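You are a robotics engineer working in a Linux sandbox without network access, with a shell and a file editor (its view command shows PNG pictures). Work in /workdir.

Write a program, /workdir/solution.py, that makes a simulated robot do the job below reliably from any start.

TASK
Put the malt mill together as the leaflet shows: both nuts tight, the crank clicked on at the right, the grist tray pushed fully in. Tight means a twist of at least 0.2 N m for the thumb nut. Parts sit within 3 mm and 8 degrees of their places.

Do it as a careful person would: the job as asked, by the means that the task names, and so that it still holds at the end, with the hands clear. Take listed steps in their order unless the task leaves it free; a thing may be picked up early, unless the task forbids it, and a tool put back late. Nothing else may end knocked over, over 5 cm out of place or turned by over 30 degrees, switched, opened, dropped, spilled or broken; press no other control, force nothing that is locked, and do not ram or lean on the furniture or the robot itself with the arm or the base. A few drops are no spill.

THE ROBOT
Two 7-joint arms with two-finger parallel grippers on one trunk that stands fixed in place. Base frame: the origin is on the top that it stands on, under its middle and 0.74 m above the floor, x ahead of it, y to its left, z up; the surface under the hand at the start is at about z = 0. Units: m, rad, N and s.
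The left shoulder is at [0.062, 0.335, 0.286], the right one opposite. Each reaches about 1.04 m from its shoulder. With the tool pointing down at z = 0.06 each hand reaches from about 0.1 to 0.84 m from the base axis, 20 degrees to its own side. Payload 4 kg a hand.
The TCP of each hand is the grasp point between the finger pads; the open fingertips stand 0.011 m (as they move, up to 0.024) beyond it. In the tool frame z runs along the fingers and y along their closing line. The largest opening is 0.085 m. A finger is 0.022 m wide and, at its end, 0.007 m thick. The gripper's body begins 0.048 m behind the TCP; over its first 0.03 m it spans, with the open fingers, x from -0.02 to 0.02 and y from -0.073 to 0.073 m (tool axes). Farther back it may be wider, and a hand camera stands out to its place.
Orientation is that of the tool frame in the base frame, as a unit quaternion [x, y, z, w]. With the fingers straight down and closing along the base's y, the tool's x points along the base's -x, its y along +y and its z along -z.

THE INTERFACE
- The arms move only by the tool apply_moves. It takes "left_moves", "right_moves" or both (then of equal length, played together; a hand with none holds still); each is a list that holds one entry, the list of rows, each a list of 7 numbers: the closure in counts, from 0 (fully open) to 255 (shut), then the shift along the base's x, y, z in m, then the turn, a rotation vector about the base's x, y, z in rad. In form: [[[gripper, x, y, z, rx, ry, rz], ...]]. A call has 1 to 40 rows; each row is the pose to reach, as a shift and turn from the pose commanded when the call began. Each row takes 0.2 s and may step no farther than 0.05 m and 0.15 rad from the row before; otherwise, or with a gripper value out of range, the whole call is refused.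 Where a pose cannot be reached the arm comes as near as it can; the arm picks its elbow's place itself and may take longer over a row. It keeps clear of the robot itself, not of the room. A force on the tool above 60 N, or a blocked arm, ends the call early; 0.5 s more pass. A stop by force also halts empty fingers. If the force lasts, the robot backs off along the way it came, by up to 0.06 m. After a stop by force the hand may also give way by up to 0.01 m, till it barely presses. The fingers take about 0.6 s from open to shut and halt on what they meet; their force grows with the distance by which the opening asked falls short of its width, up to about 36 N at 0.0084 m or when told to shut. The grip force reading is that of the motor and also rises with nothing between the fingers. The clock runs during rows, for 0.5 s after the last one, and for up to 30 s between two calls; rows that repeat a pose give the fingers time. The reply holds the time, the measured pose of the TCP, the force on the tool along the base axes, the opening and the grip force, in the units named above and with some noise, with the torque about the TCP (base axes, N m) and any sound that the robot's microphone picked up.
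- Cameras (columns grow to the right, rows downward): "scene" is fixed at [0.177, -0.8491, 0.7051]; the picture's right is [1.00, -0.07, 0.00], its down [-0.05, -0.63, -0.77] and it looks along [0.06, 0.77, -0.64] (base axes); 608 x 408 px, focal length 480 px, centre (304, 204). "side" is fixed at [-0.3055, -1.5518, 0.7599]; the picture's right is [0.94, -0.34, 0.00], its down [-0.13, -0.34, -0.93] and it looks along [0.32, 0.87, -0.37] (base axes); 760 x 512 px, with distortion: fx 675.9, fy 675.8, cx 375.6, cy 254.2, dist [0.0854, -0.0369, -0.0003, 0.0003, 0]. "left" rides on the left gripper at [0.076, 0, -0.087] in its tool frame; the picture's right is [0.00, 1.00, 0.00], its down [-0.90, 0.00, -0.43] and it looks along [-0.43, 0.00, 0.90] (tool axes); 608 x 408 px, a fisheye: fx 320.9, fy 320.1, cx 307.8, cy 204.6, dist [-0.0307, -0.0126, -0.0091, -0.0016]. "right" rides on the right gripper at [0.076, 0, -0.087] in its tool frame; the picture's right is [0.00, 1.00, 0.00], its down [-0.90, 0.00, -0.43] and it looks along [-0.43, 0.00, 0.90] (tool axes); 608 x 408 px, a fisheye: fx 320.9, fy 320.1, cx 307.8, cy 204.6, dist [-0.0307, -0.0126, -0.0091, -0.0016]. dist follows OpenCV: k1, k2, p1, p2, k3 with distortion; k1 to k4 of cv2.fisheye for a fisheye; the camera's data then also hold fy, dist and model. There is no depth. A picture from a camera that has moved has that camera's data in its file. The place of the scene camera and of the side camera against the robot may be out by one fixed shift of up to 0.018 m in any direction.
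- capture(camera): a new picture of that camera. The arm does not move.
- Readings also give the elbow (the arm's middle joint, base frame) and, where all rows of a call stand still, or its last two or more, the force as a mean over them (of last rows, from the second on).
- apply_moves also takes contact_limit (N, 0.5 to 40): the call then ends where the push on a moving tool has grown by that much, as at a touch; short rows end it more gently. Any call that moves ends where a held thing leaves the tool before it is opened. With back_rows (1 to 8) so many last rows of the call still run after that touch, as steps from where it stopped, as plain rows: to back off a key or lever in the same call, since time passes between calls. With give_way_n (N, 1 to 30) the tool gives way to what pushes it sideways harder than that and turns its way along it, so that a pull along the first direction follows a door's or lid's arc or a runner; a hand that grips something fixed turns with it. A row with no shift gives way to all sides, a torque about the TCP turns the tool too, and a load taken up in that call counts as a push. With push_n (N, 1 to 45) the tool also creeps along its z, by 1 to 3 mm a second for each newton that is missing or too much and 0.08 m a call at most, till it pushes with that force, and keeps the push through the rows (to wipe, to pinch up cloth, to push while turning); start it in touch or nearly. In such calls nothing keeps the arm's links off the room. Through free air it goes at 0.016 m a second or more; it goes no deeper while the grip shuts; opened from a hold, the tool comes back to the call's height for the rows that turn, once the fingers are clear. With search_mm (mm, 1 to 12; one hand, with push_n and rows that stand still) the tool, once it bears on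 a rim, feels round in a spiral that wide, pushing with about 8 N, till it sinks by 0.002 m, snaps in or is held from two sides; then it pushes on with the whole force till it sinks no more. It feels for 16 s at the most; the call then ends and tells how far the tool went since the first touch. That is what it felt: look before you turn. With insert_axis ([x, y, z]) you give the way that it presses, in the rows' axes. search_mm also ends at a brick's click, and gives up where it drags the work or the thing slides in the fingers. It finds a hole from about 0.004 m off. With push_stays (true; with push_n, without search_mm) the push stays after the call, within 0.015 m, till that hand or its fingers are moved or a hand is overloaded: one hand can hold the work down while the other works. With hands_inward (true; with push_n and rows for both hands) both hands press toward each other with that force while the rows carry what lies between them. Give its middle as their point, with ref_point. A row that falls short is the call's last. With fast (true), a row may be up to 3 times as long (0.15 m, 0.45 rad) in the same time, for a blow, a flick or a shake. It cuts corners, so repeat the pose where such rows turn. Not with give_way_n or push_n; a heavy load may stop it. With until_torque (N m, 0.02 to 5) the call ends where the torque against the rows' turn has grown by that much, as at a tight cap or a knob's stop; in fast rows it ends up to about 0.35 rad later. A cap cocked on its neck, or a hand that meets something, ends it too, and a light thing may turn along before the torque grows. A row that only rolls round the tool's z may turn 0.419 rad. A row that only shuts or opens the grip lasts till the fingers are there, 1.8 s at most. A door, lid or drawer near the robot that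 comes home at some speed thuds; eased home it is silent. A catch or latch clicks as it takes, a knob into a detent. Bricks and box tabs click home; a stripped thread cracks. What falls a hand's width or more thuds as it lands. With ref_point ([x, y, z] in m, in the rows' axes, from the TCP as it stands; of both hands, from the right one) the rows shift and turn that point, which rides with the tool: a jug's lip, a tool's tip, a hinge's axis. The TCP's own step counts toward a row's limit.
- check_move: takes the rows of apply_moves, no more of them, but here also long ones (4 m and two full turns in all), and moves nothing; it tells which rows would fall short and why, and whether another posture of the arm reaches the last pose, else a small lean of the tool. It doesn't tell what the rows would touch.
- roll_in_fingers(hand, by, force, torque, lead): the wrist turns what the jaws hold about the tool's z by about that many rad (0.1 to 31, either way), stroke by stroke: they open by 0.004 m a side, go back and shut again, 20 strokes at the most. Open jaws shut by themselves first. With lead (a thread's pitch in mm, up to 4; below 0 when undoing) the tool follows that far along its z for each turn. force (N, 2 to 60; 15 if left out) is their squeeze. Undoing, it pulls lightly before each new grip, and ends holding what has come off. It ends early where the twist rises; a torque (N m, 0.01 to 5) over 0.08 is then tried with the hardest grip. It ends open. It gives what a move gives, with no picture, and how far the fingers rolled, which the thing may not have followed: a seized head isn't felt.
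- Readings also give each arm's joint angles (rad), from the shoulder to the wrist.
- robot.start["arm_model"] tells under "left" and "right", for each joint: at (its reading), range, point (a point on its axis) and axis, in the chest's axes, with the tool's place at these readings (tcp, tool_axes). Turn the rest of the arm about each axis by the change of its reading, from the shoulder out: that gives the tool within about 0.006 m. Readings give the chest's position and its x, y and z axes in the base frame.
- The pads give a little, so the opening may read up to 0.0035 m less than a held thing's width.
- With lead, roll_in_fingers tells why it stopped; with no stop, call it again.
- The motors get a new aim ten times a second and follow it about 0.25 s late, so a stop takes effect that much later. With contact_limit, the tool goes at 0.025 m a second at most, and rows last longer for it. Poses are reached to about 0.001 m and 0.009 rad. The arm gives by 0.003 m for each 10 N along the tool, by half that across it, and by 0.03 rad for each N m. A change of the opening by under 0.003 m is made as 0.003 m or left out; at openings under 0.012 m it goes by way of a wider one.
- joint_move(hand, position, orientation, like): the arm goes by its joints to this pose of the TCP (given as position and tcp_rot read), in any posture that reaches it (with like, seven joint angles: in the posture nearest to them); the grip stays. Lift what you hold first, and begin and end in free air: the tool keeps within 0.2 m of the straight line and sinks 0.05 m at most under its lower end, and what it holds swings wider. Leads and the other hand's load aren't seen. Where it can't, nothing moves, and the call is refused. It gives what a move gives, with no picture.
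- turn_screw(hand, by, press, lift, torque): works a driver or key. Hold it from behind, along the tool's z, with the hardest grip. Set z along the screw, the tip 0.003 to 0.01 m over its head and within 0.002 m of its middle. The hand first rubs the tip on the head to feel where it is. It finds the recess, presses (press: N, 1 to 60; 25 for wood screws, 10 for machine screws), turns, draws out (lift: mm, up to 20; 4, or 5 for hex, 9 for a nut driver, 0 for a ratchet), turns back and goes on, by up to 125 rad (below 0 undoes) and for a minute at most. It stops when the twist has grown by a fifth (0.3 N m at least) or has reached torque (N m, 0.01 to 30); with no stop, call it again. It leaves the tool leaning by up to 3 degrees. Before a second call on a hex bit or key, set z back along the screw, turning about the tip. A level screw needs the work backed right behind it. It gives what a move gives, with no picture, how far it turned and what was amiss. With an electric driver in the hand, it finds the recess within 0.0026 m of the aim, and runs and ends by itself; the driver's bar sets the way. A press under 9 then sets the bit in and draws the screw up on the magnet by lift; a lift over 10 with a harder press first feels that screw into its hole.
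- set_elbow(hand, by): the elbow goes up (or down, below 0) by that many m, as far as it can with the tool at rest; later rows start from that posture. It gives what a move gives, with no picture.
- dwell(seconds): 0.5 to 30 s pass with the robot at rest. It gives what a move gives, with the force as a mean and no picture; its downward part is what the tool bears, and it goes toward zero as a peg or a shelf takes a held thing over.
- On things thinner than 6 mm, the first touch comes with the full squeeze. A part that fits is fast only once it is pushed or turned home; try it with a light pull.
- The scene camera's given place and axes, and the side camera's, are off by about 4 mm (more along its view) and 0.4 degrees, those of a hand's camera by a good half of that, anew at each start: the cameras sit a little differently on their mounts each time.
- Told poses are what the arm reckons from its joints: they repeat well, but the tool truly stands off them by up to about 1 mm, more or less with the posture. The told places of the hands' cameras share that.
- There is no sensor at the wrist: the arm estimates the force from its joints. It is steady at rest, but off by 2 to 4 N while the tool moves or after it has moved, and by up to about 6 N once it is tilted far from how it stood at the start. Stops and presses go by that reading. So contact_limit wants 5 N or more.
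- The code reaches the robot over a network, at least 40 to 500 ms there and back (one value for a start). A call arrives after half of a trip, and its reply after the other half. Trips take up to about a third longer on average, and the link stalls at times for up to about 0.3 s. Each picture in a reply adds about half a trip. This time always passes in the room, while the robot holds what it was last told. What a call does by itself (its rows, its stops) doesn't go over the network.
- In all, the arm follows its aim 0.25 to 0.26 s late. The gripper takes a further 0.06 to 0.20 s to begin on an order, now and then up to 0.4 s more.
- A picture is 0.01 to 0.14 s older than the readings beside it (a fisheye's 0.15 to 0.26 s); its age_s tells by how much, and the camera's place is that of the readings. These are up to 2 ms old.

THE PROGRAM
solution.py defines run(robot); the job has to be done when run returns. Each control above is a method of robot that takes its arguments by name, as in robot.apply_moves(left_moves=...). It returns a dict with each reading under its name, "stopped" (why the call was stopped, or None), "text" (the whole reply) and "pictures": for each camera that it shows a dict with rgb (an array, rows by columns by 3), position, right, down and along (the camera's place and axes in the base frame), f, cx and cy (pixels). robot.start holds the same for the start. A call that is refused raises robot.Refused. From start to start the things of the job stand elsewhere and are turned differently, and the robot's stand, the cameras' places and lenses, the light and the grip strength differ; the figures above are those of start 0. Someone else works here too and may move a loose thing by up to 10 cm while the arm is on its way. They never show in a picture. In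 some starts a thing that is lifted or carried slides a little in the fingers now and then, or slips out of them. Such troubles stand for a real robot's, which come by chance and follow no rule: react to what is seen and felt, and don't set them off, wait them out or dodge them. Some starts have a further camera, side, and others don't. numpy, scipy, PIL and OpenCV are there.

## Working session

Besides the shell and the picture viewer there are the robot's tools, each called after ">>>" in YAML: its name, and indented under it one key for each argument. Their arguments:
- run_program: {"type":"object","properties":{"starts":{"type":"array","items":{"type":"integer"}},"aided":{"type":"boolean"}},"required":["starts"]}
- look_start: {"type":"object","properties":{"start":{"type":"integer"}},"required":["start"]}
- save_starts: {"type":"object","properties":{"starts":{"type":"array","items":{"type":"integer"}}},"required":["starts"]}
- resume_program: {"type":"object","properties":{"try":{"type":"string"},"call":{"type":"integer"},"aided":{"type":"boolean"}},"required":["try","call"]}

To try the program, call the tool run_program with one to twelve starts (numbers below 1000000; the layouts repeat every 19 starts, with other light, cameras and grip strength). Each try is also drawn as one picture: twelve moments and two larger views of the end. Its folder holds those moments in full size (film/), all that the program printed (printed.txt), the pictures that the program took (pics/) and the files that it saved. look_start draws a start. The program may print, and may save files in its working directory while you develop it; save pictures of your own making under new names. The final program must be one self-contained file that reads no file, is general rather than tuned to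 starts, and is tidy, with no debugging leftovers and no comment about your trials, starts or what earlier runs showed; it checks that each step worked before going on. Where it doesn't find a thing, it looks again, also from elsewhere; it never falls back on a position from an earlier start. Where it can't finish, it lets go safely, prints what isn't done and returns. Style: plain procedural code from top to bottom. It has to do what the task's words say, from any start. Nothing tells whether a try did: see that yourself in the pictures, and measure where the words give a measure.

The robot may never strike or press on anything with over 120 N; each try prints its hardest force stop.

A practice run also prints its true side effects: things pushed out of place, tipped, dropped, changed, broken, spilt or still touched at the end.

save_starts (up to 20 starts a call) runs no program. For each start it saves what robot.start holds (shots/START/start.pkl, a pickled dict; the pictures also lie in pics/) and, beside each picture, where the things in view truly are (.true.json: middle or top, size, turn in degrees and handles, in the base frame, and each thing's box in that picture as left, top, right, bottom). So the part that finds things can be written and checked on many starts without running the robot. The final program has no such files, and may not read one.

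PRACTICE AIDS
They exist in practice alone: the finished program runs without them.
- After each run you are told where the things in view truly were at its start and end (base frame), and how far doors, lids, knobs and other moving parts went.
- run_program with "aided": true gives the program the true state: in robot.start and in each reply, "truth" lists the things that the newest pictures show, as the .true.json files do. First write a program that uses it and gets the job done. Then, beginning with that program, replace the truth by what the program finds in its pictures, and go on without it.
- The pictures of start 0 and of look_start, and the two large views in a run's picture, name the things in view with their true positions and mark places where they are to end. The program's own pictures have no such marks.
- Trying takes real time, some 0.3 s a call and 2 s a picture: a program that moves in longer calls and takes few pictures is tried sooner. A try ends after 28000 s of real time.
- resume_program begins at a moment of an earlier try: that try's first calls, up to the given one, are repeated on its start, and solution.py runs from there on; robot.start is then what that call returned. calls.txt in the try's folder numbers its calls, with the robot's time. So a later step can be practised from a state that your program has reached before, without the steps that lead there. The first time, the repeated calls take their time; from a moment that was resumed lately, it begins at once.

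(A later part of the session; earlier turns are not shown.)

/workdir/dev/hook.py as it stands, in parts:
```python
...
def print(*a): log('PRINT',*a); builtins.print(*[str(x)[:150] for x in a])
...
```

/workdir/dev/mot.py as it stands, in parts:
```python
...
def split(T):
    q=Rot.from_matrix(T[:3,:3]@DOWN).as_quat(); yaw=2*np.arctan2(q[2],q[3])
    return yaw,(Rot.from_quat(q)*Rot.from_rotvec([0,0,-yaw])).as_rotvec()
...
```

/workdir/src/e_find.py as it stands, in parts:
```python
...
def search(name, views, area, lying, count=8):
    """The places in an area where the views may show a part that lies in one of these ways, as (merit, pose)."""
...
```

```bash
cd /workdir; cat src/a_geo.py src/b_mot.py
```

```text
"""Put the malt mill together in the order of its leaflet.

The hand cameras find each part by fitting its shape to the edges in their pictures. For every part a hand and a grasp
are chosen that reach it and its seat without touching anything else. Each part is looked at before it is taken, in the
fingers, and on its seat. Shapes are written in mm; everything else is in m, rad and N.
"""
from functools import lru_cache
from heapq import heappop, heappush
from itertools import islice, product

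import cv2
import numpy as np
from scipy.spatial import ConvexHull
from scipy.spatial.transform import Rotation

MM = 0.001
PI = np.pi
CELL = 0.0025
LAYER = 0.005
OPEN = 0.0853
SIDE = {"left": 1, "right": -1}
DOWN = np.diag([-1.0, 1.0, -1.0, 1.0])

state = {}      # the robot, its latest readings and what its fingers were told
things = {}     # name -> pose in the base frame; a name begins with the kind of its shape


class Stuck(Exception):
    """A step cannot be done as things stand."""


# ---------------------------------------------------------------- poses

def pose(at=(0, 0, 0), turn=(0, 0, 0)):
    T = np.eye(4)
    T[:3, :3] = Rotation.from_rotvec(turn).as_matrix()
    T[:3, 3] = at
    return T


def flat(x, y, z=0.0, yaw=0.0):
    return pose((x, y, z), (0, 0, yaw))


def aim(at, yaw=0.0, pitch=0.0, roll=0.0):
    """A tool pose. With no angles it points down and has its camera toward the robot; pitch points it ahead."""
    return flat(*at, yaw) @ pose(turn=(0, -pitch, 0)) @ pose(turn=(roll, 0, 0)) @ DOWN


def raised(T, by):
    return flat(0, 0, by) @ T


def inv(T):
    back = np.eye(4)
    back[:3, :3] = T[:3, :3].T
    back[:3, 3] = -T[:3, :3].T @ T[:3, 3]
    return back


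def apply(T, points):
    return np.asarray(points) @ T[:3, :3].T + T[:3, 3]


def turn_of(T):
    return Rotation.from_matrix(T[:3, :3]).as_rotvec()


def distance(A, B):
    return np.linalg.norm(A[:3, 3] - B[:3, 3])


def wrap(angle):
    return (angle + PI) % (2 * PI) - PI


# ---------------------------------------------------------------- shapes, as sets of convex solids

def box(x0, x1, y0, y1, z0, z1):
    return np.array(list(product((x0, x1), (y0, y1), (z0, z1)))) * MM


def circle(axis, u, v, w, radius, sides=12):
    a = np.arange(sides) * 2 * PI / sides
    points = np.stack([u + radius * np.cos(a), v + radius * np.sin(a), np.full(sides, w)], 1) * MM
    return points if axis == "z" else points[:, [0, 2, 1]]


def rod(axis, u, v, *profile, sides=24):
    """A turned solid along y or z; the profile lists (place on the axis, radius)."""
    return np.vstack([circle(axis, u, v, w, radius, sides) for w, radius in profile])


def walls(low, high, thick):
    """Four walls from one rectangle (half x, half y, z) to another."""
    return [np.array([(s * (x - d), k * y, z) if along_y else (k * x, s * (y - d), z)
                      for (x, y, z), d, k in product((low, high), (0, thick), (1, -1))]) * MM
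            for s, along_y in product((1, -1), (True, False))]


def with_mirror(solids):
    return solids + [solid * [1, -1, 1] for solid in solids]


def fingertip(width):
    """How far the fingertips stand beyond the TCP at this opening."""
    return np.sqrt(0.057 ** 2 - (width / 2 - 0.006) ** 2) - 0.0327


def fingers(width, x):
    """The fingers, their links and the palm in the tool frame; links and palm reach x mm from the closing plane."""
    h, t = width / MM / 2, fingertip(width) / MM
    finger = np.vstack([box(-8, 8, h, h + 7, t - 37, t), box(-11, 11, h, h + 7, t - 37, t - 3),
                        box(-11, 11, h, h + 13, t - 37, t - 7)])
    links = np.vstack([box(-x, x, h, h + 14, t - 45, t - 35), box(-x, x, h, h + 33, t - 50, t - 45),
                       box(-x, x, 10, 66 + h / 4, -90, -70)])
    return with_mirror([finger, links]) + [box(-x, x, -43, 43, -100, -44)]


WRIST = [rod("z", 0, 0, (-96, 47), (-360, 51), sides=12), box(-60, 0, -22, 22, -120, -78),
         box(40, 104, -29, 29, -125, -78), box(0, 88, -49, 49, -170, -131)]

# kind -> (solids, rims of holes). The frame's origin lies on the table under the middle of the roller.
SHAPES = {
    "frame": ([box(-48, 57.5, -65.5, 65.5, 0, 4), box(46, 52, -31, 31, 4, 59)] + with_mirror([
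        box(-38, 52, 31, 48.8, 4, 68), box(-38, 17.6, 31, 48.8, 68, 85.5), box(-38, -6.4, 31, 48.8, 85.5, 98),
        box(6.4, 17.6, 31, 48.8, 85.5, 98), box(17.6, 24.4, 36, 48.8, 68, 98), box(24.4, 52, 31, 48.8, 68, 98),
        rod("z", -21, 40, (98, 2.9), (126.3, 2.9), (127.5, 1.9), sides=16),
        rod("z", 21, 40, (98, 3), (118.2, 3), (122.2, 1.6), sides=16)]),
        with_mirror([circle("z", x, 58, 4.5, 3) for x in (-38, 48)])),
    "roller": ([rod("y", 0, 0, (-30, 15), (-28, 17), (28, 17), (30, 15)), rod("y", 0, 0, (-55.6, 6), (51, 6)),
                rod("y", 0, 0, (-73.4, 3.4), (-71.4, 4.9), (-55.6, 4.9))], []),
    "plate": ([box(-2.7, 2.7, -35.6, 35.6, 0, 29.5), box(-2.7, 2.7, -20, 20, 29.5, 55.6)], []),
    "cap": ([box(-30.9, 30.9, -8.9, 8.9, 0, 11.9)], [circle("z", x, 0, z, 3.4) for x in (-21, 21) for z in (0, 11.9)]),
    "nut": ([rod("z", 0, 0, (4, 12.5), (14, 12.5)), rod("z", 0, 0, (0, 7), (4, 7))],
            [circle("z", 0, 0, z, 3.3) for z in (0, 14)]),
    "hopper": (walls((45, 61.9, 62), (45, 61.9, 83.9), 2) + walls((15, 30, 4.6), (45, 61.9, 62), 2)
               + with_mirror([box(-18, 18, 28, 48.5, 0, 4.6), box(-30, 30, 53, 60, 62, 64)])
               + [box(13, 18, -28, 28, 0, 4.6), box(-18, -13, -28, 28, 0, 4.6)],
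               with_mirror([circle("z", 0, 40, 4.6, 3.3)])),
    "guard": ([box(35, 41, -58, 58, 0, 3), box(-41, -35, -58, 58, 0, 3), box(-35, 35, -12.3, 12.3, 0, 3),
               rod("z", 0, 0, (3, 7.9), (26.7, 7.9), (27.7, 6.9))]
              + with_mirror([box(-35, 35, y0, y1, 0, 3) for y0, y1 in ((21.7, 27.4), (36.8, 42.5), (52, 58))]), []),
    "crank": ([rod("y", 0, 0, (0, 10.9), (-21.8, 10.9)), box(0, 67.5, -13.5, -20.5, -8.5, 8.5),
               rod("y", 60, 0, (-20.5, 8.2), (-25.5, 10.7), (-57.5, 10.7), (-62.5, 7.7))], [circle("y", 0, 0, 0, 5)]),
    "tray": (walls((45, 29.2, 0), (45, 29.2, 40), 2.5) + [box(-45, 45, -29.2, 29.2, 0, 2.5),
                                                         box(-69.5, -45, -3.9, 3.9, 11, 34.5)], []),
    "cradle": ([box(-26, 26, -40, 40, 0, 4), box(-15, -12, -27, 27, 4, 10), box(12, 15, -27, 27, 4, 10)], []),
    "rack": ([box(-14, 14, -43.5, 43.5, 0, 15)], [box(-3.5, 3.5, -36.5, 36.5, 15, 15)[[0, 2, 6, 4]]]),
    "leaflet": ([np.vstack([box(0, 193, -210, 210, 0, 0), box(162, 168, -210, 210, 257, 257)])], []),
    "wall": ([box(340, 500, -900, 900, 0, 600), box(270, 500, -900, 900, 290, 345)], []),
    "pipework": ([box(-160, 115, -800, -448, 0, 30), box(90, 340, -1000, -560, 0, 260)], []),
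    "trunk": (with_mirror([rod("z", 62, 335, (0, 52), (240, 52), sides=12),
                           rod("z", 62, 335, (240, 75), (450, 75), sides=12)])
              + [rod("z", 0, 0, (0, 50), (150, 50), sides=12)], []),
}


def kind_of(name):
    return name.split()[0]


def build(solids, rims=(), step=0.003):
    """Points along the outer edges of a shape, each with its direction and its two faces, and the solids' planes."""
    hulls = [ConvexHull(solid) for solid in solids]
    planes = [np.unique(hull.equations.round(7), axis=0) for hull in hulls]
    edges = [(a, b, np.zeros(3), np.zeros(3)) for rim in rims for a, b in zip(rim, np.roll(rim, 1, 0))]
    for hull in hulls:
        normals = hull.equations[:, :3]
        edges += [(*hull.points[np.delete(hull.simplices[i], k)], normals[i], normals[j])
                  for (i, k), j in np.ndenumerate(hull.neighbors) if i < j and normals[i] @ normals[j] < 0.9999]
    samples = []
    for a, b, one, other in edges:
        length = np.linalg.norm(b - a)
        count = max(1, round(length / step))
        samples += [(a + (b - a) * (i + 0.5) / count, (b - a) / length, one, other) for i in range(count)]
    points, along, one, other = np.array(samples).transpose(1, 0, 2)
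    sharp = (one * other).sum(1) < 0.9
    u = np.cross(along, [0.31, 0.53, 0.79])
    u /= np.linalg.norm(u, axis=1, keepdims=True)
    a = np.arange(24)[:, None] * PI / 12
    around = points[:, None] + 0.2 * MM * (np.cos(a) * u[:, None] + np.sin(a) * np.cross(along, u)[:, None])
    buried = np.any([(around @ p[:, :3].T + p[:, 3] < 1e-6).all(2) for p in planes], 0).sum(1)
    keep = (buried < 22) & ((abs(buried - 12) > 1) | ~sharp | ~one.any(1))
    corners = np.vstack([*solids, *(solid.mean(0) for solid in solids)])
    return {"points": points[keep], "along": along[keep], "one": one[keep], "other": other[keep], "sharp": sharp[keep],
            "planes": planes, "skin": np.vstack([corners, points[keep]]), "low": corners.min(0), "high": corners.max(0),
            "radius": np.linalg.norm(corners, axis=1).max()}


@lru_cache(None)
def shape(kind):
    coarse = {"wall": 0.012, "pipework": 0.02, "trunk": 0.02, "leaflet": 0.008}
    return build(*SHAPES[kind], step=coarse.get(kind, 0.003))


@lru_cache(None)
def hand_shape(width_mm):
    return build(fingers(width_mm * MM, 23) + WRIST, step=0.008)


@lru_cache(None)
def finger_shape(width_mm):
    return build(fingers(width_mm * MM, 12), step=0.05)


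def bounds(name, T):
    """The lowest and the highest x, y and z of a thing at this pose."""
    points = apply(T, shape(kind_of(name))["skin"])
    return np.array([points.min(0), points.max(0)])


def gaps(points, body, T, far):
    """About how far each point is from a shape at this pose, up to far; below 0 where it lies in it."""
    points, apart = apply(inv(T), points), np.full(len(points), float(far))
    near = ((points > body["low"] - far) & (points < body["high"] + far)).all(1)
    if near.any():
        apart[near] = np.min([(points[near] @ p[:, :3].T + p[:, 3]).max(1) for p in body["planes"]], 0).clip(None, far)
    return apart


def gap(one, A, other, B, far):
    """About how far two shapes at these poses are apart, up to far; below 0 where they overlap."""
    if distance(A, B) > one["radius"] + other["radius"] + far:
        return far
    return min(gaps(apply(A, one["skin"]), other, B, far).min(), gaps(apply(B, other["skin"]), one, A, far).min())


def clearance(body, T, but=(), far=0.03):
    """The gap from a shape at this pose to the nearest thing, up to far."""
    return min(gap(body, T, shape(kind_of(name)), at, far) for name, at in things.items() if name not in but)


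# ---------------------------------------------------------------- moving


def call(control, **arguments):
    reply = getattr(state["robot"], control)(**arguments)
    state["readings"].update(reply)
    return reply


def reading(hand, name):
    return state["readings"][f"{hand}_{name}"]


def tool(hand):
    return pose(reading(hand, "position"), Rotation.from_quat(reading(hand, "tcp_rot")).as_rotvec())


def shoulder(hand):
    return np.array([0.062, 0.335 * SIDE[hand], 0.286])


def wrist(hand, T):
    """The wrist's centre as seen from the shoulder."""
    return T[:3, 3] - 0.31 * T[:3, 2] - shoulder(hand)


def heading(T):
    """The tool's turn about the vertical, apart from its lean."""
    return np.arctan2(-T[1, 0] - T[0, 1], T[1, 1] - T[0, 0])


def twist_of(hand, T, near=0.0):
    """The last joint's twist for a tool pose: of those that are whole turns apart, the one nearest to near."""
    x, y, _ = wrist(hand, T)
    return near + wrap(PI - SIDE[hand] * (heading(T) - np.arctan2(y, x)) - near)


def polar(hand, T, near=0.0):
    """A tool pose as the wrist's bearing, radius and height, the last joint's twist, and the tool's lean."""
    x, y, z = wrist(hand, T)
    lean = turn_of(T @ DOWN @ flat(0, 0, 0, -heading(T)))
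    return np.array([np.arctan2(y, x), np.hypot(x, y), z, twist_of(hand, T, near), *lean[:2]])


def from_polar(hand, bearing, radius, z, twist, lean_x, lean_y):
    T = pose(turn=(lean_x, lean_y, 0)) @ aim((0, 0, 0), bearing + SIDE[hand] * (PI - twist))
    T[:3, 3] = shoulder(hand) + [radius * np.cos(bearing), radius * np.sin(bearing), z] + 0.31 * T[:3, 2]
    return T


def in_reach(hand, T):
    return 0.25 < np.linalg.norm(wrist(hand, T)) < 0.722


def strain(hand, T):
    """0 for an easy pose, more toward the ends of the arm's reach and of its twist, infinite beyond them."""
    twist, stretch = abs(twist_of(hand, T)), np.linalg.norm(wrist(hand, T))
    if not in_reach(hand, T) or twist > 2.95:
        return np.inf
    return max(0, twist - 2.5) + 8 * max(0, 0.31 - stretch, stretch - 0.66)


def fractions(steps):
    """Shares of a way that takes so many full steps, beginning and ending gently."""
    if steps <= 1:
        return np.ones(1)
    speeds = np.r_[0.35, 0.7, np.ones(max(0, int(np.ceil(steps - 2.1)))), 0.7, 0.35]
    return np.cumsum(speeds) / speeds.sum()


def line(A, B, step=0.035):
    shift, turn = B[:3, 3] - A[:3, 3], turn_of(B @ inv(A))
    shares = fractions(max(np.linalg.norm(shift) / step, np.linalg.norm(turn) / 0.13))
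    return [pose(A[:3, 3] + shift * f, turn_of(pose(turn=turn * f) @ A)) for f in shares]


def arc(hand, A, B, twist):
    """A swing about the shoulder, which keeps the last joint inside its range."""
    a, b = polar(hand, A, twist), polar(hand, B)
    coarse = [from_polar(hand, *(a + (b - a) * f)) for f in np.linspace(0, 1, 11)]
    steps = 10 * max(max(distance(P, Q) / 0.033, np.linalg.norm(turn_of(Q @ inv(P))) / 0.135)
                     for P, Q in zip(coarse, coarse[1:]))
    return [from_polar(hand, *(a + (b - a) * f)) for f in fractions(steps)]


def rows_for(hand, poses):
    A = tool(hand)
    return [[state["closure"][hand], *(T[:3, 3] - A[:3, 3]).tolist(), *turn_of(T @ inv(A)).tolist()] for T in poses]


def play(hand, poses, **options):
    """Lead the tool through the poses; returns why it was stopped, or None."""
    while poses:
        rows = rows_for(hand, poses[:40])
        count = next((i for i, row in enumerate(rows) if np.linalg.norm(row[4:]) > 2.9), len(rows))
        stopped = call("apply_moves", **{f"{hand}_moves": [rows[:count]]}, **options)["stopped"]
        poses = poses[count:]
        if stopped or (poses and distance(tool(hand), poses[0]) > 0.049):
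            return stopped or "the arm fell short"
    return None


def move(hand, T, step=0.035, **options):
    return play(hand, line(tool(hand), T, step) + [T], **options)


def settle(hand, T):
    """Go to a pose nearby, and make up for what the arm falls short."""
    for _ in range(3):
        move(hand, T, 0.02)
        if distance(tool(hand), T) < 0.4 * MM and np.linalg.norm(turn_of(T @ inv(tool(hand)))) < 0.006:
            return


def closure_for(width):
    return float(np.clip(255 * (1 - width / OPEN), 0, 255))


def set_fingers(hand, width):
    if closure_for(width) != state["closure"][hand]:
        state["closure"][hand] = closure_for(width)
        play(hand, [tool(hand)])


def room(hand, T, load=None):
    """How far the hand at this pose, and its load if it has one, are from all things."""
    if not in_reach(hand, T):
        return -1.0
    if not load:
        return clearance(hand_shape(round(reading(hand, "width") / 0.01) * 10), T)
    return min(clearance(hand_shape(round(load["width"] / MM)), T, [load["name"]]),
               clearance(shape(kind_of(load["name"])), T @ inv(load["tool"]), [load["name"]]))


def route(hand, A, B, load=None, twist=0.0):
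    """Poses that swing from A to B and rise over whatever stands in the way, a load staying low; or None."""
    def bottom(T):
        return bounds(load["name"], T @ inv(load["tool"]))[0, 2] if load else T[2, 3] - 0.02

    @lru_cache(None)
    def stop(i, level):
        T = raised(across[i], level * 0.02 - bottom(across[i]))
        free = room(hand, T, load) if level >= lowest and T[2, 3] < 0.47 else -1
        if free < (at_first if i == 0 else -0.002 if i == last else 0.004):
            return T, np.inf
        return T, 1 + 0.15 * level * bool(load) + 600 * max(0, 0.022 - free)

    across = [A] + arc(hand, A, raised(B, bottom(A) - bottom(B)), twist)
    last, lowest, at_first = len(across) - 1, 2 if load else 5, np.clip(room(hand, A, load), -0.5, 0) - 0.003
    begin, end = (max(lowest, round(bottom(T) / 0.02)) for T in (A, B))
    ways, reached = [(0, 0, begin, [])], set()
    while ways:
        cost, i, level, before = heappop(ways)
        if (i, level) == (last, end):
            return line(A, stop(0, begin)[0]) + [stop(*at)[0] for at in before] + line(stop(last, end)[0], B)
        if (i, level) not in reached:
            reached.add((i, level))
            for ahead, up in ((1, 0), (1, 1), (1, -1), (0, 1), (0, -1)):
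                at = i + ahead, level + up
                if at[0] <= last and stop(*at)[1] < np.inf:
                    heappush(ways, (cost + stop(*at)[1] - ahead + 0.1 * abs(up), *at, before + [at]))
    return None


def feasible(hand, poses):
    """Whether the arm, as it stands now, can follow these poses."""
    rows = np.array(rows_for(hand, poses[::-max(3, int(np.ceil(len(poses) / 39)))][::-1]))
    for before, row in zip(rows, rows[1:]):
        angle = np.linalg.norm(row[4:]) + 1e-9
        row[4:] = min((row[4:] * (1 + k * 2 * PI / angle) for k in (-1, 0, 1)),
                      key=lambda turn: np.linalg.norm(turn - before[4:]))
    try:
        return "every row is in reach" in state["robot"].check_move(**{f"{hand}_moves": [rows.tolist()]})["text"]
    except state["robot"].Refused:
        return False


def twist_now(hand):
    """The last joint's twist, with that of the forearm counted in."""
    joints = reading(hand, "joint angles")
    return joints[6] + wrap(2 * joints[4]) / 2 * abs(np.cos(joints[5]))


def check_hold(hand):
    """Make sure that the fingers still hold their load, and note where it is."""
    load = state["load"]
    things[load["name"]] = tool(hand) @ inv(load["tool"])
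    if reading(hand, "width") < max(load["width"] / 2, load["width"] - 8 * MM):
        state["load"] = None
        raise Stuck("it slipped out of the fingers")


def clear_way(hand, T):
    """A route to a pose that the arm, as it stands and with its load, can follow; or None."""
    poses = route(hand, tool(hand), T, state["load"], twist_now(hand))
    return poses + [T] if poses and feasible(hand, poses) else None


def travel(hand, T):
    """Go to a pose over everything that stands in the way."""
    poses = route(hand, tool(hand), T, state["load"], twist_now(hand))
    if poses is None:
        raise Stuck(f"the {hand} hand has no clear way")
    stopped = play(hand, poses + [T])
    if state["load"]:
        check_hold(hand)
    if stopped:
        raise Stuck(f"the {hand} hand was stopped on its way ({stopped})")


def by_joints(hand, T):
    """Go to a pose high above the table by the joints, into the posture with the elbow up; returns whether it could."""
    bearing, _, _, twist = polar(hand, T)[:4]
    try:
        return not call("joint_move", hand=hand, position=T[:3, 3].tolist(),
                        orientation=Rotation.from_matrix(T[:3, :3]).as_quat().tolist(),
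                        like=[-SIDE[hand] * bearing, 0.1, 0.0, 1.55, 0.0, 1.5, twist])["stopped"]
    except state["robot"].Refused:
        return False


def parked(hand, lean=0.0):
    bearing = 0.95 * SIDE[hand]
    return from_polar(hand, bearing, 0.33, 0.40, 0.5, lean * np.sin(bearing), -lean * np.cos(bearing))


def park(hand):
    """Take the hand out to its own side. A wrist that has turned over is set right with the tool pointing outward."""
    if distance(tool(hand), parked(hand)) > 0.01:
        travel(hand, parked(hand))
        for lean in (0, 0.6, 1.1):
            move(hand, parked(hand, lean))
            if by_joints(hand, parked(hand, lean)):
                break
        move(hand, parked(hand))


def use(hand):
    """Make room for this hand to work."""
    if state["busy"] != hand:
        park("left" if hand == "right" else "right")
        state["busy"] = hand
```

```bash
cd /workdir; cat src/d_plan.py; cat dev/load.py; cat dev/margins.py
```

```text
# ---------------------------------------------------------------- choosing a hand and a grasp

X, Y, Z = np.eye(3)

# kind -> where the fingers may close on it: point, direction, width, room to spare as they come, how far their tips
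# reach beyond the point (all in mm), and how much less that hold is liked
PINCHES = {
    "roller": [((0, y, 0), (np.cos(a), 0, np.sin(a)), 34, 20, 9, abs(a) + abs(y) / 40)
               for y in (0, 20, -20) for a in (0, 0.4, -0.4)] + [((0, y, 0), X, 12, 20, 6, 2) for y in (42, -43)],
    "plate": [((0, 0, 50), Y, 40, 18, 8, 0), ((0, 0, 45), Y, 40, 18, 8, 0.1), ((0, 0, 18), Y, 71.2, 13, 8, 0.3)]
             + [((0, y, z), X, 5.4, 20, 6, 0.8) for y, z in ((0, 48), (28, 20), (-28, 20))],
    "cap": [((0, 0, 9), X, 62, 14, 6.8, 0)] + [((x, 0, 9), Y, 18, 18, 6.8, 1 + abs(x) / 50) for x in (0, 20, -20)]
           + [((x, 0, 6), Z, 12, 18, 5, 1.5) for x in (0, 20, -20)],
    "nut": [((0, 0, 9), (np.cos(a), np.sin(a), 0), 25, 18, 6.5, 0) for a in np.arange(6) * PI / 6]
           + [((0, 0, 7), Z, 14, 18, 6, 1.5)],
    "hopper": [((x, 0, 76), X, 2, 20, 10, 0) for x in (44, -44)]
              + [((x, y, 77), Y, 2, 20, 9, 0.3 + abs(x) / 100) for x in (0, 22, -22) for y in (61, -61)]
              + [((x, y, 2.3), Z, 4.6, 12, 6, 1.2) for x in (10, -10) for y in (42, -42)]
              + [((0, y, 2.3), X, 36, 18, 5, 1) for y in (40, -40)],
    "guard": [((0, 0, 20), (np.cos(a), np.sin(a), 0), 16, 22, 9, 0) for a in np.arange(6) * PI / 6]
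             + [((x, y, 1.5), Z, 3, 16, 5, 1.5) for x, y in ((37, 0), (-37, 0), (0, 55), (0, -55))],
    "crank": [((60, -42, 0), (np.cos(a), 0, np.sin(a)), 21.4, 18, 5.5, abs(a)) for a in (0, 0.2, -0.2)]
             + [((36, -17, 0), Y, 7, 18, 5, 1.5), ((0, -11, 0), Y, 21.8, 18, 5, 2)],
    "tray": [((-58, 0, 25), Y, 8, 20, 11, 0), ((0, 0, 30), Y, 58.4, 18, 12, 0.3), ((44, 0, 32), X, 2.5, 20, 10, 0.5),
             ((-36, 0, 20), Z, 40, 18, 8, 1.5)],
}

# kind -> the turns after which it lies still on the table, besides upright
FALLEN = {"plate": [Y * PI / 2, X * PI / 2, X * PI], "cap": [X * PI / 2], "nut": [Y * PI / 2, X * PI],
          "hopper": [Y * 1.16, X * 1.36, X * PI], "guard": [Y * 2.53, X * 2.69], "crank": [X * PI],
          "tray": [X * PI / 2, -X * PI / 2, Y * PI / 2, X * PI]}


def on_table(name, turn):
    """A part after this turn, set on the table with its middle over the origin."""
    low, high = bounds(name, pose(turn=turn))
    return pose((*-(low + high)[:2] / 2, -low[2]), turn)


def rests(name):
    """The poses in which a part lies on the table, the upright one first."""
    return [on_table(name, turn) for turn in [0 * Z] + FALLEN.get(kind_of(name), [])]


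def righted(name, T):
    """Of the poses that look the same as this one, the most upright."""
    same = {"roller": [pose(turn=Y * a) for a in np.arange(48) * PI / 24], "cap": [pose((0, 0, 11.9 * MM), PI * X)]}
    return max([T] + [T @ turn for turn in same.get(kind_of(name), [])], key=lambda at: at[2, 2])


@lru_cache(None)
def grasps(kind):
    """The ways to hold a part, in its own frame: each pinch from all round, also less deep and with less gape."""
    ways = []
    for (at, across, width, spare, beyond, cost), sign in product(PINCHES[kind], (1, -1)):
        y = sign * np.array(across, float)
        x = np.cross(Z, y) if abs(y[2]) < 0.9 else X
        T = pose(np.array(at) * MM)
        T[:3, :3] = np.stack([x, y, np.cross(x, y)], 1) / [np.linalg.norm(x), 1, np.linalg.norm(x)]
        ways += [{"tool": T @ pose(turn=Y * angle) @ flat(0, 0, (beyond - less) * MM - fingertip(width * MM)),
                  "width": width * MM, "open": round(width + gape), "cost": cost + less / 10 + (gape < spare)}
                 for angle, less, gape in product(np.arange(32) * PI / 16, (0, 4), (spare, 7))]
    return ways


def off_table(way, T):
    """The grasp of a part at this pose, raised till the fingertips clear the table; None if that would spoil it."""
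    tips = apply(T @ way["tool"], hand_shape(round(way["width"] / MM))["skin"])
    by = max(0.0, 1.5 * MM - tips[:, 2].min())
    return {**way, "tool": inv(T) @ raised(T @ way["tool"], by), "cost": way["cost"] + 20 * by} if by < 0.012 else None


def backed(T, by):
    return T @ flat(0, 0, -by)


def lifted(hand, T, load):
    """Where the tool goes from a grasp: straight up, or back along its axis where that leaves more room."""
    return max(raised(T, 0.03), raised(backed(T, 0.05), 0.01), key=lambda end: min(0, room(hand, end, load)))


def hand_fits(poses, width_mm, name):
    """Whether the hand, opened that wide, is clear of the table and of all things but the named one at these poses."""
    body = hand_shape(width_mm)
    return all(apply(T, body["skin"])[:, 2].min() > 0.8 * MM and clearance(body, T, [name], 0.01) > 0.8 * MM
               for T in poses)


def plans(name, T, goals):
    """Hands, grasps and goals (of these pairs of pose and cost) for a part at T that leave room, the easiest first."""
    def upright(way, row):
        return row[:3] @ way["tool"][:3, 2] < -0.42

    @lru_cache(None)
    def over_table(i, *row):
        hand = apply(ways[i]["tool"], hand_shape(round(ways[i]["width"] / MM) + 4)["skin"])
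        return upright(ways[i], np.array(row)) and (hand @ row[:3]).min() + row[3] > 0.8 * MM

    @lru_cache(None)
    def comes_in(i):
        poses, width = [backed(T @ ways[i]["tool"], by) for by in (0, 0.02, 0.05, 0.09)], ways[i]["open"]
        return (all(gap(hand_shape(width), at, shape(kind_of(name)), T, 0.01) > 0.8 * MM for at in poses)
                and hand_fits(poses, width, name))

    ways, options = list(filter(None, (off_table(way, T) for way in grasps(kind_of(name)) if upright(way, T[2])))), []
    rows = [tuple(goal[2].round(5)) for goal, _ in goals]
    for (i, way), hand in product(enumerate(ways), SIDE):
        take = T @ way["tool"]
        cost = way["cost"] + strain(hand, take) + strain(hand, backed(take, 0.09)) + 0.05 * (hand != state["busy"])
        for (goal, extra), row in zip(goals, rows):
            if cost < np.inf and over_table(i, *row):
                put = goal @ way["tool"]
                lean = np.arccos(min(1, -max(take[2, 2], put[2, 2])))
                options.append((cost + extra + lean + strain(hand, put), i, hand, goal))
    options.sort(key=lambda option: option[0])
    for _, i, hand, goal in islice((option for option in options if option[0] < np.inf and comes_in(option[1])), 3000):
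        put = goal @ ways[i]["tool"]
        if hand_fits([backed(put, by) for by in (0, 0.02, 0.06)], round(ways[i]["width"] / MM) + 4, name):
            yield hand, ways[i], goal


def choose(name, goals, off, onward=None):
    """The easiest hand, grasp and goal for taking a part to a goal by way of this shift off it, or None.

    With onward goals, only a goal will do from which the part could be taken on to one of those."""
    refused, leads_on = [], {}
    for hand, way, goal in plans(name, things[name], goals):
        take, put = things[name] @ way["tool"], goal @ way["tool"]
        ends = np.array([take, put])[:, :3, :3]
        if len(refused) > 60:
            break
        if any(hand == other and abs(ends - those)[both].max() < 0.15 for other, those, both in refused):
            continue
        if id(goal) not in leads_on:
            leads_on[id(goal)] = onward is None or any(plans(name, goal, onward))
        if not leads_on[id(goal)]:
            continue
        use(hand)
        hover, above, load = backed(take, 0.09), flat(*off) @ put, {**way, "name": name}
        there = arc(hand, tool(hand), hover, twist_now(hand)) + line(hover, take)
        if not (feasible(hand, there) and route(hand, tool(hand), hover, twist=twist_now(hand))):
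            refused.append((hand, ends, [0]))
        elif not (feasible(hand, there + arc(hand, take, above, twist_of(hand, take)) + line(above, put))
                  and route(hand, lifted(hand, take, load), above, load, twist_of(hand, take))
                  and route(hand, backed(put, 0.07), parked(hand), twist=twist_of(hand, put))):
            refused.append((hand, ends, [0, 1]))
        else:
            return hand, way, goal
    return None


def free_spots(name):
    """Poses on the free table, each with its cost, where a part may be put or left to tip over for a better grasp."""
    places = [flat(x, y) for x, y in product(np.arange(0.16, 0.5, 0.03), np.arange(-0.36, 0.37, 0.03))]
    away = [distance(T, things[name]) for T in places]
    costs = [abs(T[1, 3]) + abs(T[0, 3] - 0.28) - 10 * clearance(shape("nut"), T, [name], 0.11) + way / 2 + (way < 0.05)
             for T, way in zip(places, away)]
    best = []
    for i in np.argsort(costs):
        if len(best) < 4 and all(distance(places[i], places[j]) > 0.1 for j in best):
            best.append(i)
    lying = [(rest, 2 * np.linalg.norm(turn_of(rest))) for rest in rests(name)]
    lying += [(raised(rest, 8 * MM), cost + 1.5) for rest, cost in lying[:2]]
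    lying += [(on_table(name, 0.7 * axis), 4) for axis in (X, Y)]
    spots = [(places[i] @ flat(0, 0, 0, yaw) @ rest, costs[i] + abs(yaw) / 10 + cost)
             for i, yaw, (rest, cost) in product(best, np.arange(-4, 4) * PI / 4, lying)]
    return [(T, cost) for T, cost in spots if clearance(shape(kind_of(name)), T, [name]) > 0.01]
import glob,pickle,time
for _f in sorted(glob.glob('/workdir/src/[a-z]_*.py')): exec(compile(open(_f).read(),_f,'exec'))
np.set_printoptions(precision=4, suppress=True, linewidth=200)
def brief(h,tag=''):
    r=state['readings']; print(tag,h[0],'t',r['t'],'p',r[h+'_position'],'tw',round(twist_now(h),1),round(polar(h,tool(h))[3],1),'F',r[h+'_force'],'T',r[h+'_ft_torque'],'w',r[h+'_width'],'q',np.round(r[h+'_joint angles'],1),(r['stopped'] or '')[:90],r.pop('heard',''))
def where(name):
    r=state['robot'].capture(camera='scene'); print('   truth',name,[(t['centre'],t['yaw'],t['tilt'],t['foot_top_z']) for t in r.get('truth',[]) if name in t['name']])
SHOTS=[]
def shot(h,name=None):
    r=state['robot'].capture(camera=h); p=r['pictures'][h]
    SHOTS.append((name,h,p,{k:v for k,v in {**state['readings'],**r}.items() if k not in('pictures','text')}))
def dump(name='shots.pkl'): pickle.dump(SHOTS,open(name,'wb'))
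def begin(robot):
    state.update(robot=robot,readings=dict(robot.start),closure={h:float(np.clip(255*(1-robot.start[h+'_width']/0.0853),0,255)) for h in SIDE},busy='right',mount={h:np.eye(4) for h in SIDE})
def from_truth(L):
    out={}; D=np.radians
    for t in L:
        x,y,z=t['centre']; a=D(t['yaw']); n=t['name'].split()[-1]
        if n=='roller': out[n]=flat(x,y+0.0115,0.0225); out['cradle']=flat(x,y+0.0115); out['frame']=flat(x-0.049,y+0.2605); out['wall']=out['frame']; out['trunk']=np.eye(4)
        if n=='plate': out[n]=flat(x,y,0.004); out['rack']=flat(x,y)
        if n in('cap','nut'):
            k=n+' 1' if n+' 1' not in out else n+' 2'; out[k]=flat(x,y,0,a+PI/2)
        if n in('hopper','guard'): out[n]=flat(x,y,0,a+PI/2)
        if n=='crank': out[n]=flat(x,y,0.011,a)@flat(-0.030,0.0315)
        if n=='tray': out[n]=flat(x,y,0,a+PI/2)@flat(0.0115,0)
        if n=='leaflet' and y>-0.25: out[n]=flat(x,y,0,a+PI/2)@flat(-0.0965,0)
    return out
def true_layout(k):
    import sys; sys.path.insert(0,'/workdir/dev'); from lay import layout
    return from_truth(layout(k%19).values())

def pack(views): return [{k:v for k,v in w.items() if k!='image'} for w in views]
def unpack(views):
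    for v in views: v['image']=cv2.GaussianBlur(v['rgb'].astype(np.float32),(0,0),0.6); v['fresh']=np.ones(v['rgb'].shape[:2],np.float32)
    return views
def draw(view,items,scale=2,gamma=1.0):
    im=cv2.resize(view['rgb'][:,:,::-1],None,fx=scale,fy=scale,interpolation=cv2.INTER_CUBIC)
    im=(255*(im/255.)**gamma).astype(np.uint8)
    for name,T in items:
        i=visible(view,name,T)
        for u,v in (project(view,apply(inv(camera(view))@T,shape(kind_of(name))['points'][i]))+0.5)*scale-0.5:
            cv2.circle(im,(int(u*16),int(v*16)),14,(0,255,0),-1,cv2.LINE_AA,4)
    return im[::-1,::-1].copy()
def start_no():
    import os; return int(os.getcwd().split('start')[-1])

def pic_views(run,limit=None):
    import json,os
    out=[]
    for f in sorted(glob.glob(f'/workdir/runs/{run}/pics/*.json'),key=lambda f:int(os.path.basename(f).split('_')[0]))[:limit]:
        n,h=os.path.basename(f)[:-5].split('_')[:2]
        if h not in SIDE or int(n)==0 or 'true' in f: continue
        v=json.load(open(f)); v['rgb']=cv2.imread(f[:-5]+'.png')[:,:,::-1].copy()
        axes=Rotation.from_matrix(np.stack([v['right'],v['down'],v['along']],1)); told=pose(v['position'],axes.as_rotvec())
        cam=np.eye(4); cam[:3,:3]=Rotation.from_matrix(np.stack([[0,1,0],[-0.904,0,-0.4275],[-0.4275,0,0.904]],1)).as_matrix(); cam[:3,3]=(0.076,0,-0.087)
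        v.update(hand=h,told=told,tool=told@inv(cam),width=85,id=int(n)); out.append(v)
    return unpack(out)
import re,glob,sys,collections
import numpy as np
R=collections.defaultdict(list)
for f in sorted(sum((glob.glob(f'runs/{r}_start*/log.txt') for r in sys.argv[1:]),[])):
    L=open(f).read().split('\n'); step=None; ctx=None; hang=collections.defaultdict(float)
    for i,l in enumerate(L):
        m=re.match(r'persist \S+ (\w+)',l)
        if m: step=m[1]; ctx=step
        m=re.match(r'  (\w+) t',l)
        if m: ctx=m[1]
        m=re.match(r'    fit (\w+)( \d)? v\[(\d+)\] ([bm])(-?[\d.]+)',l)
        if m:
            if step=='let_hang' and m[1]=='crank': hang[m[3]]=max(hang[m[3]],float(m[5]))
            else: R[ctx,m[1]].append((float(m[5]),f[5:17]))
    for v in hang.values(): R['hang','crank'].append((v,f[5:17]))
for k,v in sorted(R.items(),key=lambda x:str(x[0])):
    v.sort(); print(k,len(v),'med',np.median([x for x,_ in v]).round(2),[(x,n[-3:]) for x,n in v[:4]])
```

```bash
cd /workdir; ls runs | tail -20; awk '/persist slide_in/,0' runs/036_start175/log.txt | cut -c1-260 | head -90
```

```text
033_start172
033_start173
034_start169
035_start169
036_start174
036_start175
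036_start176
036_start177
036_start178
036_start179
036_start180
036_start181
036_start182
036_start183
036_start184
036_start185
037_start178
037_start179
037_start181
038_start179
```

```bash
cd /workdir; grep -n "persist" runs/036_start175/log.txt | tail -5; awk '/persist t[0-9.]* slide_in/,0' runs/036_start175/log.txt | cut -c1-260 | head -100
```

```text
128:persist t650.0 lower_in guard
145:persist t687.3 click_on crank
158:persist t735.6 let_hang crank
274:persist t788.6 slide_in tray
367:persist t1241.6 push_home tray
persist t788.6 slide_in tray
  take t788.6 tray
  choose tray of 1 cpu 1.8 checks 2 ('right', 'lean', 0, 0, 'to', '(370.3,70.7,10.0)', 0)
  pick t788.6 tray right cost 0.0 w8
    fit tray v[45] b0.51 d(0.8,-1.2,0.0) r(0.0,0.0,0.1) at(119.9,-133.1,0.0)
    apply t806.1 r p(115.0,-75.5,38.6) F[1.3, 0.3, -0.1] w27.7 q[ 1.   0.5 -0.4  2.4  0.9  0.3 -0.6] {} 
    width 0.0082 grip 27.7
  bring t808.9 right
    fit tray v[46] m0.43 d(-3.2,-0.7,1.9) r(0.2,-1.1,0.6) at(302.0,69.1,9.0)
    fit frame v[46] b0.00 d(0.0,0.0,0.0) r(0.0,0.0,0.0) at(397.3,70.8,-0.0)
    fit tray v[47] m0.46 d(-0.2,0.1,0.5) r(-0.1,0.2,-0.1) at(297.6,70.9,9.7)
    fit frame v[47] b0.00 d(0.0,0.0,0.0) r(0.0,0.0,0.0) at(397.3,70.8,-0.0)
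    apply t820.8 r p(256.3,70.4,50.7) F[1.5, -0.8, -2.1] w8.2 q[ 0.5  1.  -1.   1.8  1.   1.   1.2] {} touch
    apply t838.1 r p(257.1,70.2,49.3) F[-6.3, -2.1, 1.6] w8.2 q[ 0.5  1.  -1.   1.8  1.   0.9  1.2] {'the right tool went since the first touch': [0.0006, -0.0004, -0.0013]} 
       ['the right tool went since the first touch: [0.0006, -0.0004, -0.0013]']
  bring t839.8 right
    fit tray v[48] m0.49 d(0.4,-0.1,0.4) r(-0.2,-0.0,0.2) at(297.7,70.4,9.2)
    fit frame v[48] b0.00 d(0.0,0.0,0.0) r(0.0,0.0,0.0) at(397.3,70.8,-0.0)
    apply t847.5 r p(256.9,71.2,51.5) F[1.0, -0.4, -1.4] w8.2 q[ 0.5  0.9 -1.   1.8  0.9  1.   1.2] {} touch
    apply t864.9 r p(257.7,71.5,54.2) F[-7.2, -1.2, -1.8] w8.2 q[ 0.5  0.9 -1.   1.8  0.9  1.   1.3] {'the right tool went since the first touch': [0.0008, -0.0001, 0.0026]} 
       ['the right tool went since the first touch: [0.0008, -0.0001, 0.0026]']
  bring t866.5 right
    fit tray v[49] m0.47 d(0.4,0.2,0.3) r(0.0,-0.5,0.2) at(298.2,70.8,10.4)
    fit frame v[49] b0.00 d(0.0,0.0,0.0) r(0.0,0.0,0.0) at(397.3,70.8,-0.0)
    apply t874.2 r p(257.4,71.2,51.8) F[0.4, -0.7, -2.7] w8.2 q[ 0.5  0.9 -1.   1.8  0.9  0.9  1.3] {} touch
    apply t891.5 r p(257.8,71.9,49.3) F[-5.1, -1.8, -0.6] w8.2 q[ 0.5  0.9 -0.9  1.8  0.9  0.9  1.3] {'the right tool went since the first touch': [0.0006, 0.0008, -0.0023]} 
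       ['the right tool went since the first touch: [0.0006, 0.0008, -0.0023]']
PRINT tray: it does not go in
  free_hand t893.2
  put_aside t893.2 right
  set_down t893.2 right
  bring t893.2 right
    fit tray v[50] m0.42 d(0.1,-0.1,-0.6) r(-0.2,-1.3,0.3) at(232.8,119.4,31.9)
    fit frame v[50] b0.00 d(0.0,0.0,0.0) r(0.0,0.0,0.0) at(397.3,70.8,-0.0)
    apply t903.0 r p(171.1,120.8,39.2) F[3.0, -0.6, 0.2] w8.2 q[ 0.8  1.  -0.9  1.7  0.9  0.9  1.1] {} touch
  release t903.0 right
  find_again t906.4 tray
    suspects [51, 52, 53, 54, 55, 56] ['(216,122,20)', '(377,100,20)', '(397,71,154)', '(242,114,57)']
    closely [57, 58, 59] (216,122,20) 0.53 ('(216,121,19)', 0) cpu 8
    truth []
  take t982.2 tray
  choose tray of 1 cpu 0.9 checks 2 ('right', 'lean', 0, 0, 'to', '(370.3,70.7,10.0)', 0)
  pick t982.2 tray right cost 0.0 w8
    fit tray v[60] b0.64 d(0.3,-0.4,0.0) r(0.0,0.0,-0.1) at(228.7,121.3,-1.2)
    apply t1006.3 r p(171.5,121.1,37.2) F[1.2, -0.5, -0.5] w28.1 q[ 0.8  0.9 -0.8  1.8  0.9  0.9  1.1] {} 
    width 0.0082 grip 27.8
  bring t1009.3 right
    fit tray v[61] m0.42 d(-2.2,-0.8,0.7) r(0.2,-1.4,0.5) at(301.8,68.3,11.0)
    fit frame v[61] b0.00 d(0.0,0.0,0.0) r(0.0,0.0,0.0) at(397.3,70.8,-0.0)
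    fit tray v[62] m0.43 d(-0.1,0.4,0.6) r(-0.1,0.1,0.1) at(297.4,70.9,8.6)
    fit frame v[62] b0.00 d(0.0,0.0,0.0) r(0.0,0.0,0.0) at(397.3,70.8,-0.0)
    apply t1021.5 r p(257.6,71.4,48.4) F[1.6, -0.8, -1.3] w8.2 q[ 0.6  0.9 -0.9  1.8  0.8  0.9  1.3] {} touch
    apply t1038.8 r p(258.5,71.8,46.0) F[-5.2, -1.2, -2.5] w8.2 q[ 0.6  0.9 -0.9  1.8  0.8  0.8  1.3] {'the right tool went since the first touch': [0.0005, 0.001, -0.0026]} 
       ['the right tool went since the first touch: [0.0005, 0.001, -0.0026]']
  bring t1040.5 right
    fit tray v[63] m0.47 d(0.4,-0.2,0.2) r(0.1,-0.9,-0.1) at(298.1,70.4,10.5)
    fit frame v[63] b0.00 d(0.0,0.0,0.0) r(0.0,0.0,0.0) at(397.3,70.8,-0.0)
    apply t1048.0 r p(257.9,71.4,49.3) F[1.0, 0.6, -0.6] w8.2 q[ 0.6  0.9 -0.9  1.8  0.8  0.9  1.3] {} touch
    apply t1065.3 r p(258.8,73.4,51.0) F[-6.9, -3.2, -2.4] w8.2 q[ 0.5  0.9 -0.9  1.8  0.8  0.9  1.4] {'the right tool went since the first touch': [0.0007, 0.0023, 0.0013]} 
       ['the right tool went since the first touch: [0.0007, 0.0023, 0.0013]']
  bring t1067.0 right
    fit tray v[64] m0.44 d(0.1,-0.0,-0.0) r(-0.0,-0.5,0.5) at(298.6,70.8,10.2)
    fit frame v[64] b0.00 d(0.0,0.0,0.0) r(0.0,0.0,0.0) at(397.3,70.8,-0.0)
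    apply t1072.4 r p(258.7,71.4,49.6) F[-0.1, -2.2, -1.3] w8.2 q[ 0.6  0.9 -0.9  1.8  0.8  0.9  1.4] {} touch
    apply t1089.7 r p(259.2,72.1,47.9) F[-6.4, -1.9, -2.6] w8.2 q[ 0.5  0.9 -0.9  1.8  0.8  0.8  1.4] {'the right tool went since the first touch': [0.0004, 0.0008, -0.0018]} 
       ['the right tool went since the first touch: [0.0004, 0.0008, -0.0018]']
PRINT tray: it does not go in
  free_hand t1091.4
  put_aside t1091.4 right
  set_down t1091.4 right
  bring t1091.4 right
    fit tray v[65] m0.41 d(0.3,-0.2,-0.1) r(-0.5,-1.2,0.5) at(232.8,120.1,30.7)
    fit frame v[65] b0.00 d(0.0,0.0,0.0) r(0.0,0.0,0.0) at(397.3,70.8,-0.0)
    apply t1101.1 r p(173.1,121.9,38.4) F[1.3, -0.2, 0.3] w8.2 q[ 0.8  0.9 -0.8  1.7  0.8  0.9  1.2] {} touch
  release t1101.1 right
  find_again t1117.1 tray
    suspects [66, 67, 68, 69, 70, 71] ['(218,124,20)', '(244,116,57)', '(397,71,154)', '(440,-163,57)']
    closely [72, 73, 74] (218,124,20) 0.53 ('(218,123,19)', 0) cpu 8
    truth []
  take t1189.5 tray
  choose tray of 1 cpu 0.8 checks 2 ('right', 'lean', 0, 0, 'to', '(370.3,70.7,10.0)', 0)
  pick t1189.5 tray right cost 0.0 w8
    fit tray v[75] b0.63 d(0.0,-0.4,0.0) r(0.0,-0.0,-0.0) at(230.4,122.6,-1.2)
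    apply t1213.0 r p(173.0,121.3,37.8) F[2.1, 1.1, 1.5] w28.5 q[ 0.9  0.9 -0.7  1.8  0.8  0.8  1.2] {} 
    width 0.0082 grip 28.0
  bring t1216.0 right
    fit tray v[76] m0.44 d(-2.0,-0.6,0.7) r(0.1,-1.8,0.5) at(300.6,69.2,10.8)
    fit frame v[76] b0.00 d(0.0,0.0,0.0) r(0.0,0.0,0.0) at(397.3,70.8,-0.0)
    apply t1224.4 r p(257.3,71.0,49.6) F[0.3, 0.6, -1.9] w8.2 q[ 0.6  0.8 -0.8  1.8  0.7  0.8  1.4] {} touch
    apply t1236.7 r p(337.5,68.4,50.7) F[3.4, 0.0, -2.4] w8.2 q[ 0.5  0.9 -0.7  1.7  0.8  0.9  1.5] {'the right tool went since the first touch': [0.0798, -0.0023, 0.0013]} 
       ['the right tool went since the first touch: [0.0798, -0.0023, 0.0013]']
    apply t1238.5 r p(338.1,68.2,41.0) F[1.7, -0.1, -0.6] w8.2 q[ 0.5  0.9 -0.7  1.7  0.8  0.9  1.5] {} touch
  release t1238.5 right
persist t1241.6 push_home tray
    apply t1249.9 r p(312.7,70.2,39.2) F[-0.4, -0.2, 0.3] w0.0 q[ 0.7  0.8 -0.6  1.8  1.   0.8  1.2] {} touch
  check_seat t1251.8 right tray
    fit tray v[77] b0.60 d(-0.0,-3.5,-1.7) r(0.3,0.5,-0.5) at(398.2,67.3,2.3)
    fit frame v[77] b0.54 d(0.3,-2.0,-0.4) r(0.0,0.0,-0.2) at(397.6,68.7,-0.4)
PRINT The mill is put together.
  free_hand t1253.5
```

```bash
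cd /workdir; cat > dev/tray_stats.py <<'E'
import re,glob,sys,json
for f in sorted(sum((glob.glob(f'runs/{r}_start*/log.txt') for r in sys.argv[1:]),[])):
    s=open(f).read()
    if 'slide_in tray' not in s: continue
    pre,post=s.split('slide_in tray',1)
    a,b=post.split('push_home tray',1) if 'push_home tray' in post else (post,'')
    hand=re.search(r'pick t\S+ tray (\w+)',a)[1]
    fr=re.findall(r'fit frame v\S+ b([\d.]+) d(\([^)]*\)) r(\([^)]*\))',a)
    tr=re.findall(r'fit tray v\S+ m([-\d.]+) d(\([^)]*\)) r(\([^)]*\)) at(\([^)]*\))',a)
    fb=re.findall(r'fit frame v\S+ b([\d.]+) d(\([^)]*\)) r(\([^)]*\)) at(\([^)]*\))',b)
    tb=re.findall(r'fit tray v\S+ b([\d.]+) d(\([^)]*\))',b)
    print(f[5:17],hand[0],'n_search',a.count("the first touch'"),'fr',fr[0][:2],'tray',tr[-1][3],'| after',fb and fb[0][:2],fb and fb[0][3],tb and tb[0][1])
E
python dev/tray_stats.py 029 030 031 032 036; grep -n "fit frame" runs/036_start175/log.txt | cut -c1-120 | head -40
```

```text
15:    fit frame v[13] b0.55 d(0.1,-0.3,0.2) r(0.0,0.0,-0.0) at(397.3,70.5,0.2)
20:    fit frame v[14] b0.56 d(-0.2,0.2,0.2) r(0.0,0.0,-0.1) at(397.1,70.9,0.2)
30:    fit frame v[16] b0.47 d(0.5,-0.0,0.6) r(0.0,0.0,-0.0) at(397.7,70.7,0.6)
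35:    fit frame v[17] b0.49 d(0.0,0.2,0.5) r(0.0,0.0,0.0) at(397.3,70.9,0.5)
45:    fit frame v[19] b0.49 d(-0.1,-0.4,0.1) r(0.0,0.0,-0.0) at(397.2,70.4,0.1)
50:    fit frame v[20] b0.56 d(-0.2,-0.1,-0.0) r(0.0,0.0,-0.0) at(397.0,70.7,-0.0)
60:    fit frame v[22] b0.55 d(0.1,-0.3,0.1) r(0.0,0.0,0.1) at(397.3,70.5,0.1)
65:    fit frame v[23] b0.53 d(-0.2,-0.0,0.1) r(0.0,0.0,-0.0) at(397.1,70.7,0.1)
75:    fit frame v[25] b0.53 d(-0.0,-1.0,-0.1) r(0.0,0.0,-0.4) at(397.2,69.7,-0.1)
80:    fit frame v[26] b0.54 d(-0.1,-1.2,-0.2) r(0.0,0.0,-0.3) at(397.2,69.6,-0.2)
88:    fit frame v[28] b0.48 d(0.4,-1.1,-0.0) r(0.0,0.0,-0.3) at(397.6,69.6,-0.0)
98:    fit frame v[30] b0.52 d(0.2,-1.1,-0.3) r(0.0,0.0,-0.3) at(397.4,69.7,-0.3)
103:    fit frame v[31] b0.51 d(0.1,-1.1,0.0) r(0.0,0.0,-0.2) at(397.3,69.7,0.0)
112:    fit frame v[33] b0.53 d(0.1,-1.2,-0.1) r(0.0,0.0,-0.2) at(397.4,69.5,-0.1)
122:    fit frame v[35] b0.50 d(0.5,-0.2,0.0) r(0.0,0.0,-0.0) at(397.8,70.5,0.0)
127:    fit frame v[36] b0.56 d(0.4,0.1,-0.0) r(0.0,0.0,-0.2) at(397.7,70.9,-0.0)
137:    fit frame v[38] b0.00 d(0.0,0.0,0.0) r(0.0,0.0,0.0) at(397.3,70.8,-0.0)
144:    fit frame v[39] b0.49 d(-0.6,-0.0,0.0) r(0.0,0.0,-0.0) at(396.7,70.7,0.0)
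154:    fit frame v[41] b0.45 d(-0.1,-0.6,-0.0) r(0.0,0.0,-0.2) at(397.2,70.2,-0.0)
283:    fit frame v[46] b0.00 d(0.0,0.0,0.0) r(0.0,0.0,0.0) at(397.3,70.8,-0.0)
285:    fit frame v[47] b0.00 d(0.0,0.0,0.0) r(0.0,0.0,0.0) at(397.3,70.8,-0.0)
291:    fit frame v[48] b0.00 d(0.0,0.0,0.0) r(0.0,0.0,0.0) at(397.3,70.8,-0.0)
297:    fit frame v[49] b0.00 d(0.0,0.0,0.0) r(0.0,0.0,0.0) at(397.3,70.8,-0.0)
307:    fit frame v[50] b0.00 d(0.0,0.0,0.0) r(0.0,0.0,0.0) at(397.3,70.8,-0.0)
322:    fit frame v[61] b0.00 d(0.0,0.0,0.0) r(0.0,0.0,0.0) at(397.3,70.8,-0.0)
324:    fit frame v[62] b0.00 d(0.0,0.0,0.0) r(0.0,0.0,0.0) at(397.3,70.8,-0.0)
330:    fit frame v[63] b0.00 d(0.0,0.0,0.0) r(0.0,0.0,0.0) at(397.3,70.8,-0.0)
336:    fit frame v[64] b0.00 d(0.0,0.0,0.0) r(0.0,0.0,0.0) at(397.3,70.8,-0.0)
346:    fit frame v[65] b0.00 d(0.0,0.0,0.0) r(0.0,0.0,0.0) at(397.3,70.8,-0.0)
361:    fit frame v[76] b0.00 d(0.0,0.0,0.0) r(0.0,0.0,0.0) at(397.3,70.8,-0.0)
371:    fit frame v[77] b0.54 d(0.3,-2.0,-0.4) r(0.0,0.0,-0.2) at(397.6,68.7,-0.4)Traceback (most recent call last):
  File "/workdir/dev/tray_stats.py", line 12, in <module>
    print(f[5:17],hand[0],'n_search',a.count("the first touch'"),'fr',fr[0][:2],'tray',tr[-1][3],'| after',fb and fb[0][:2],fb and fb[0][3],tb and tb[0][1])
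                                                                      ~~^^^
IndexError: list index out of range
```

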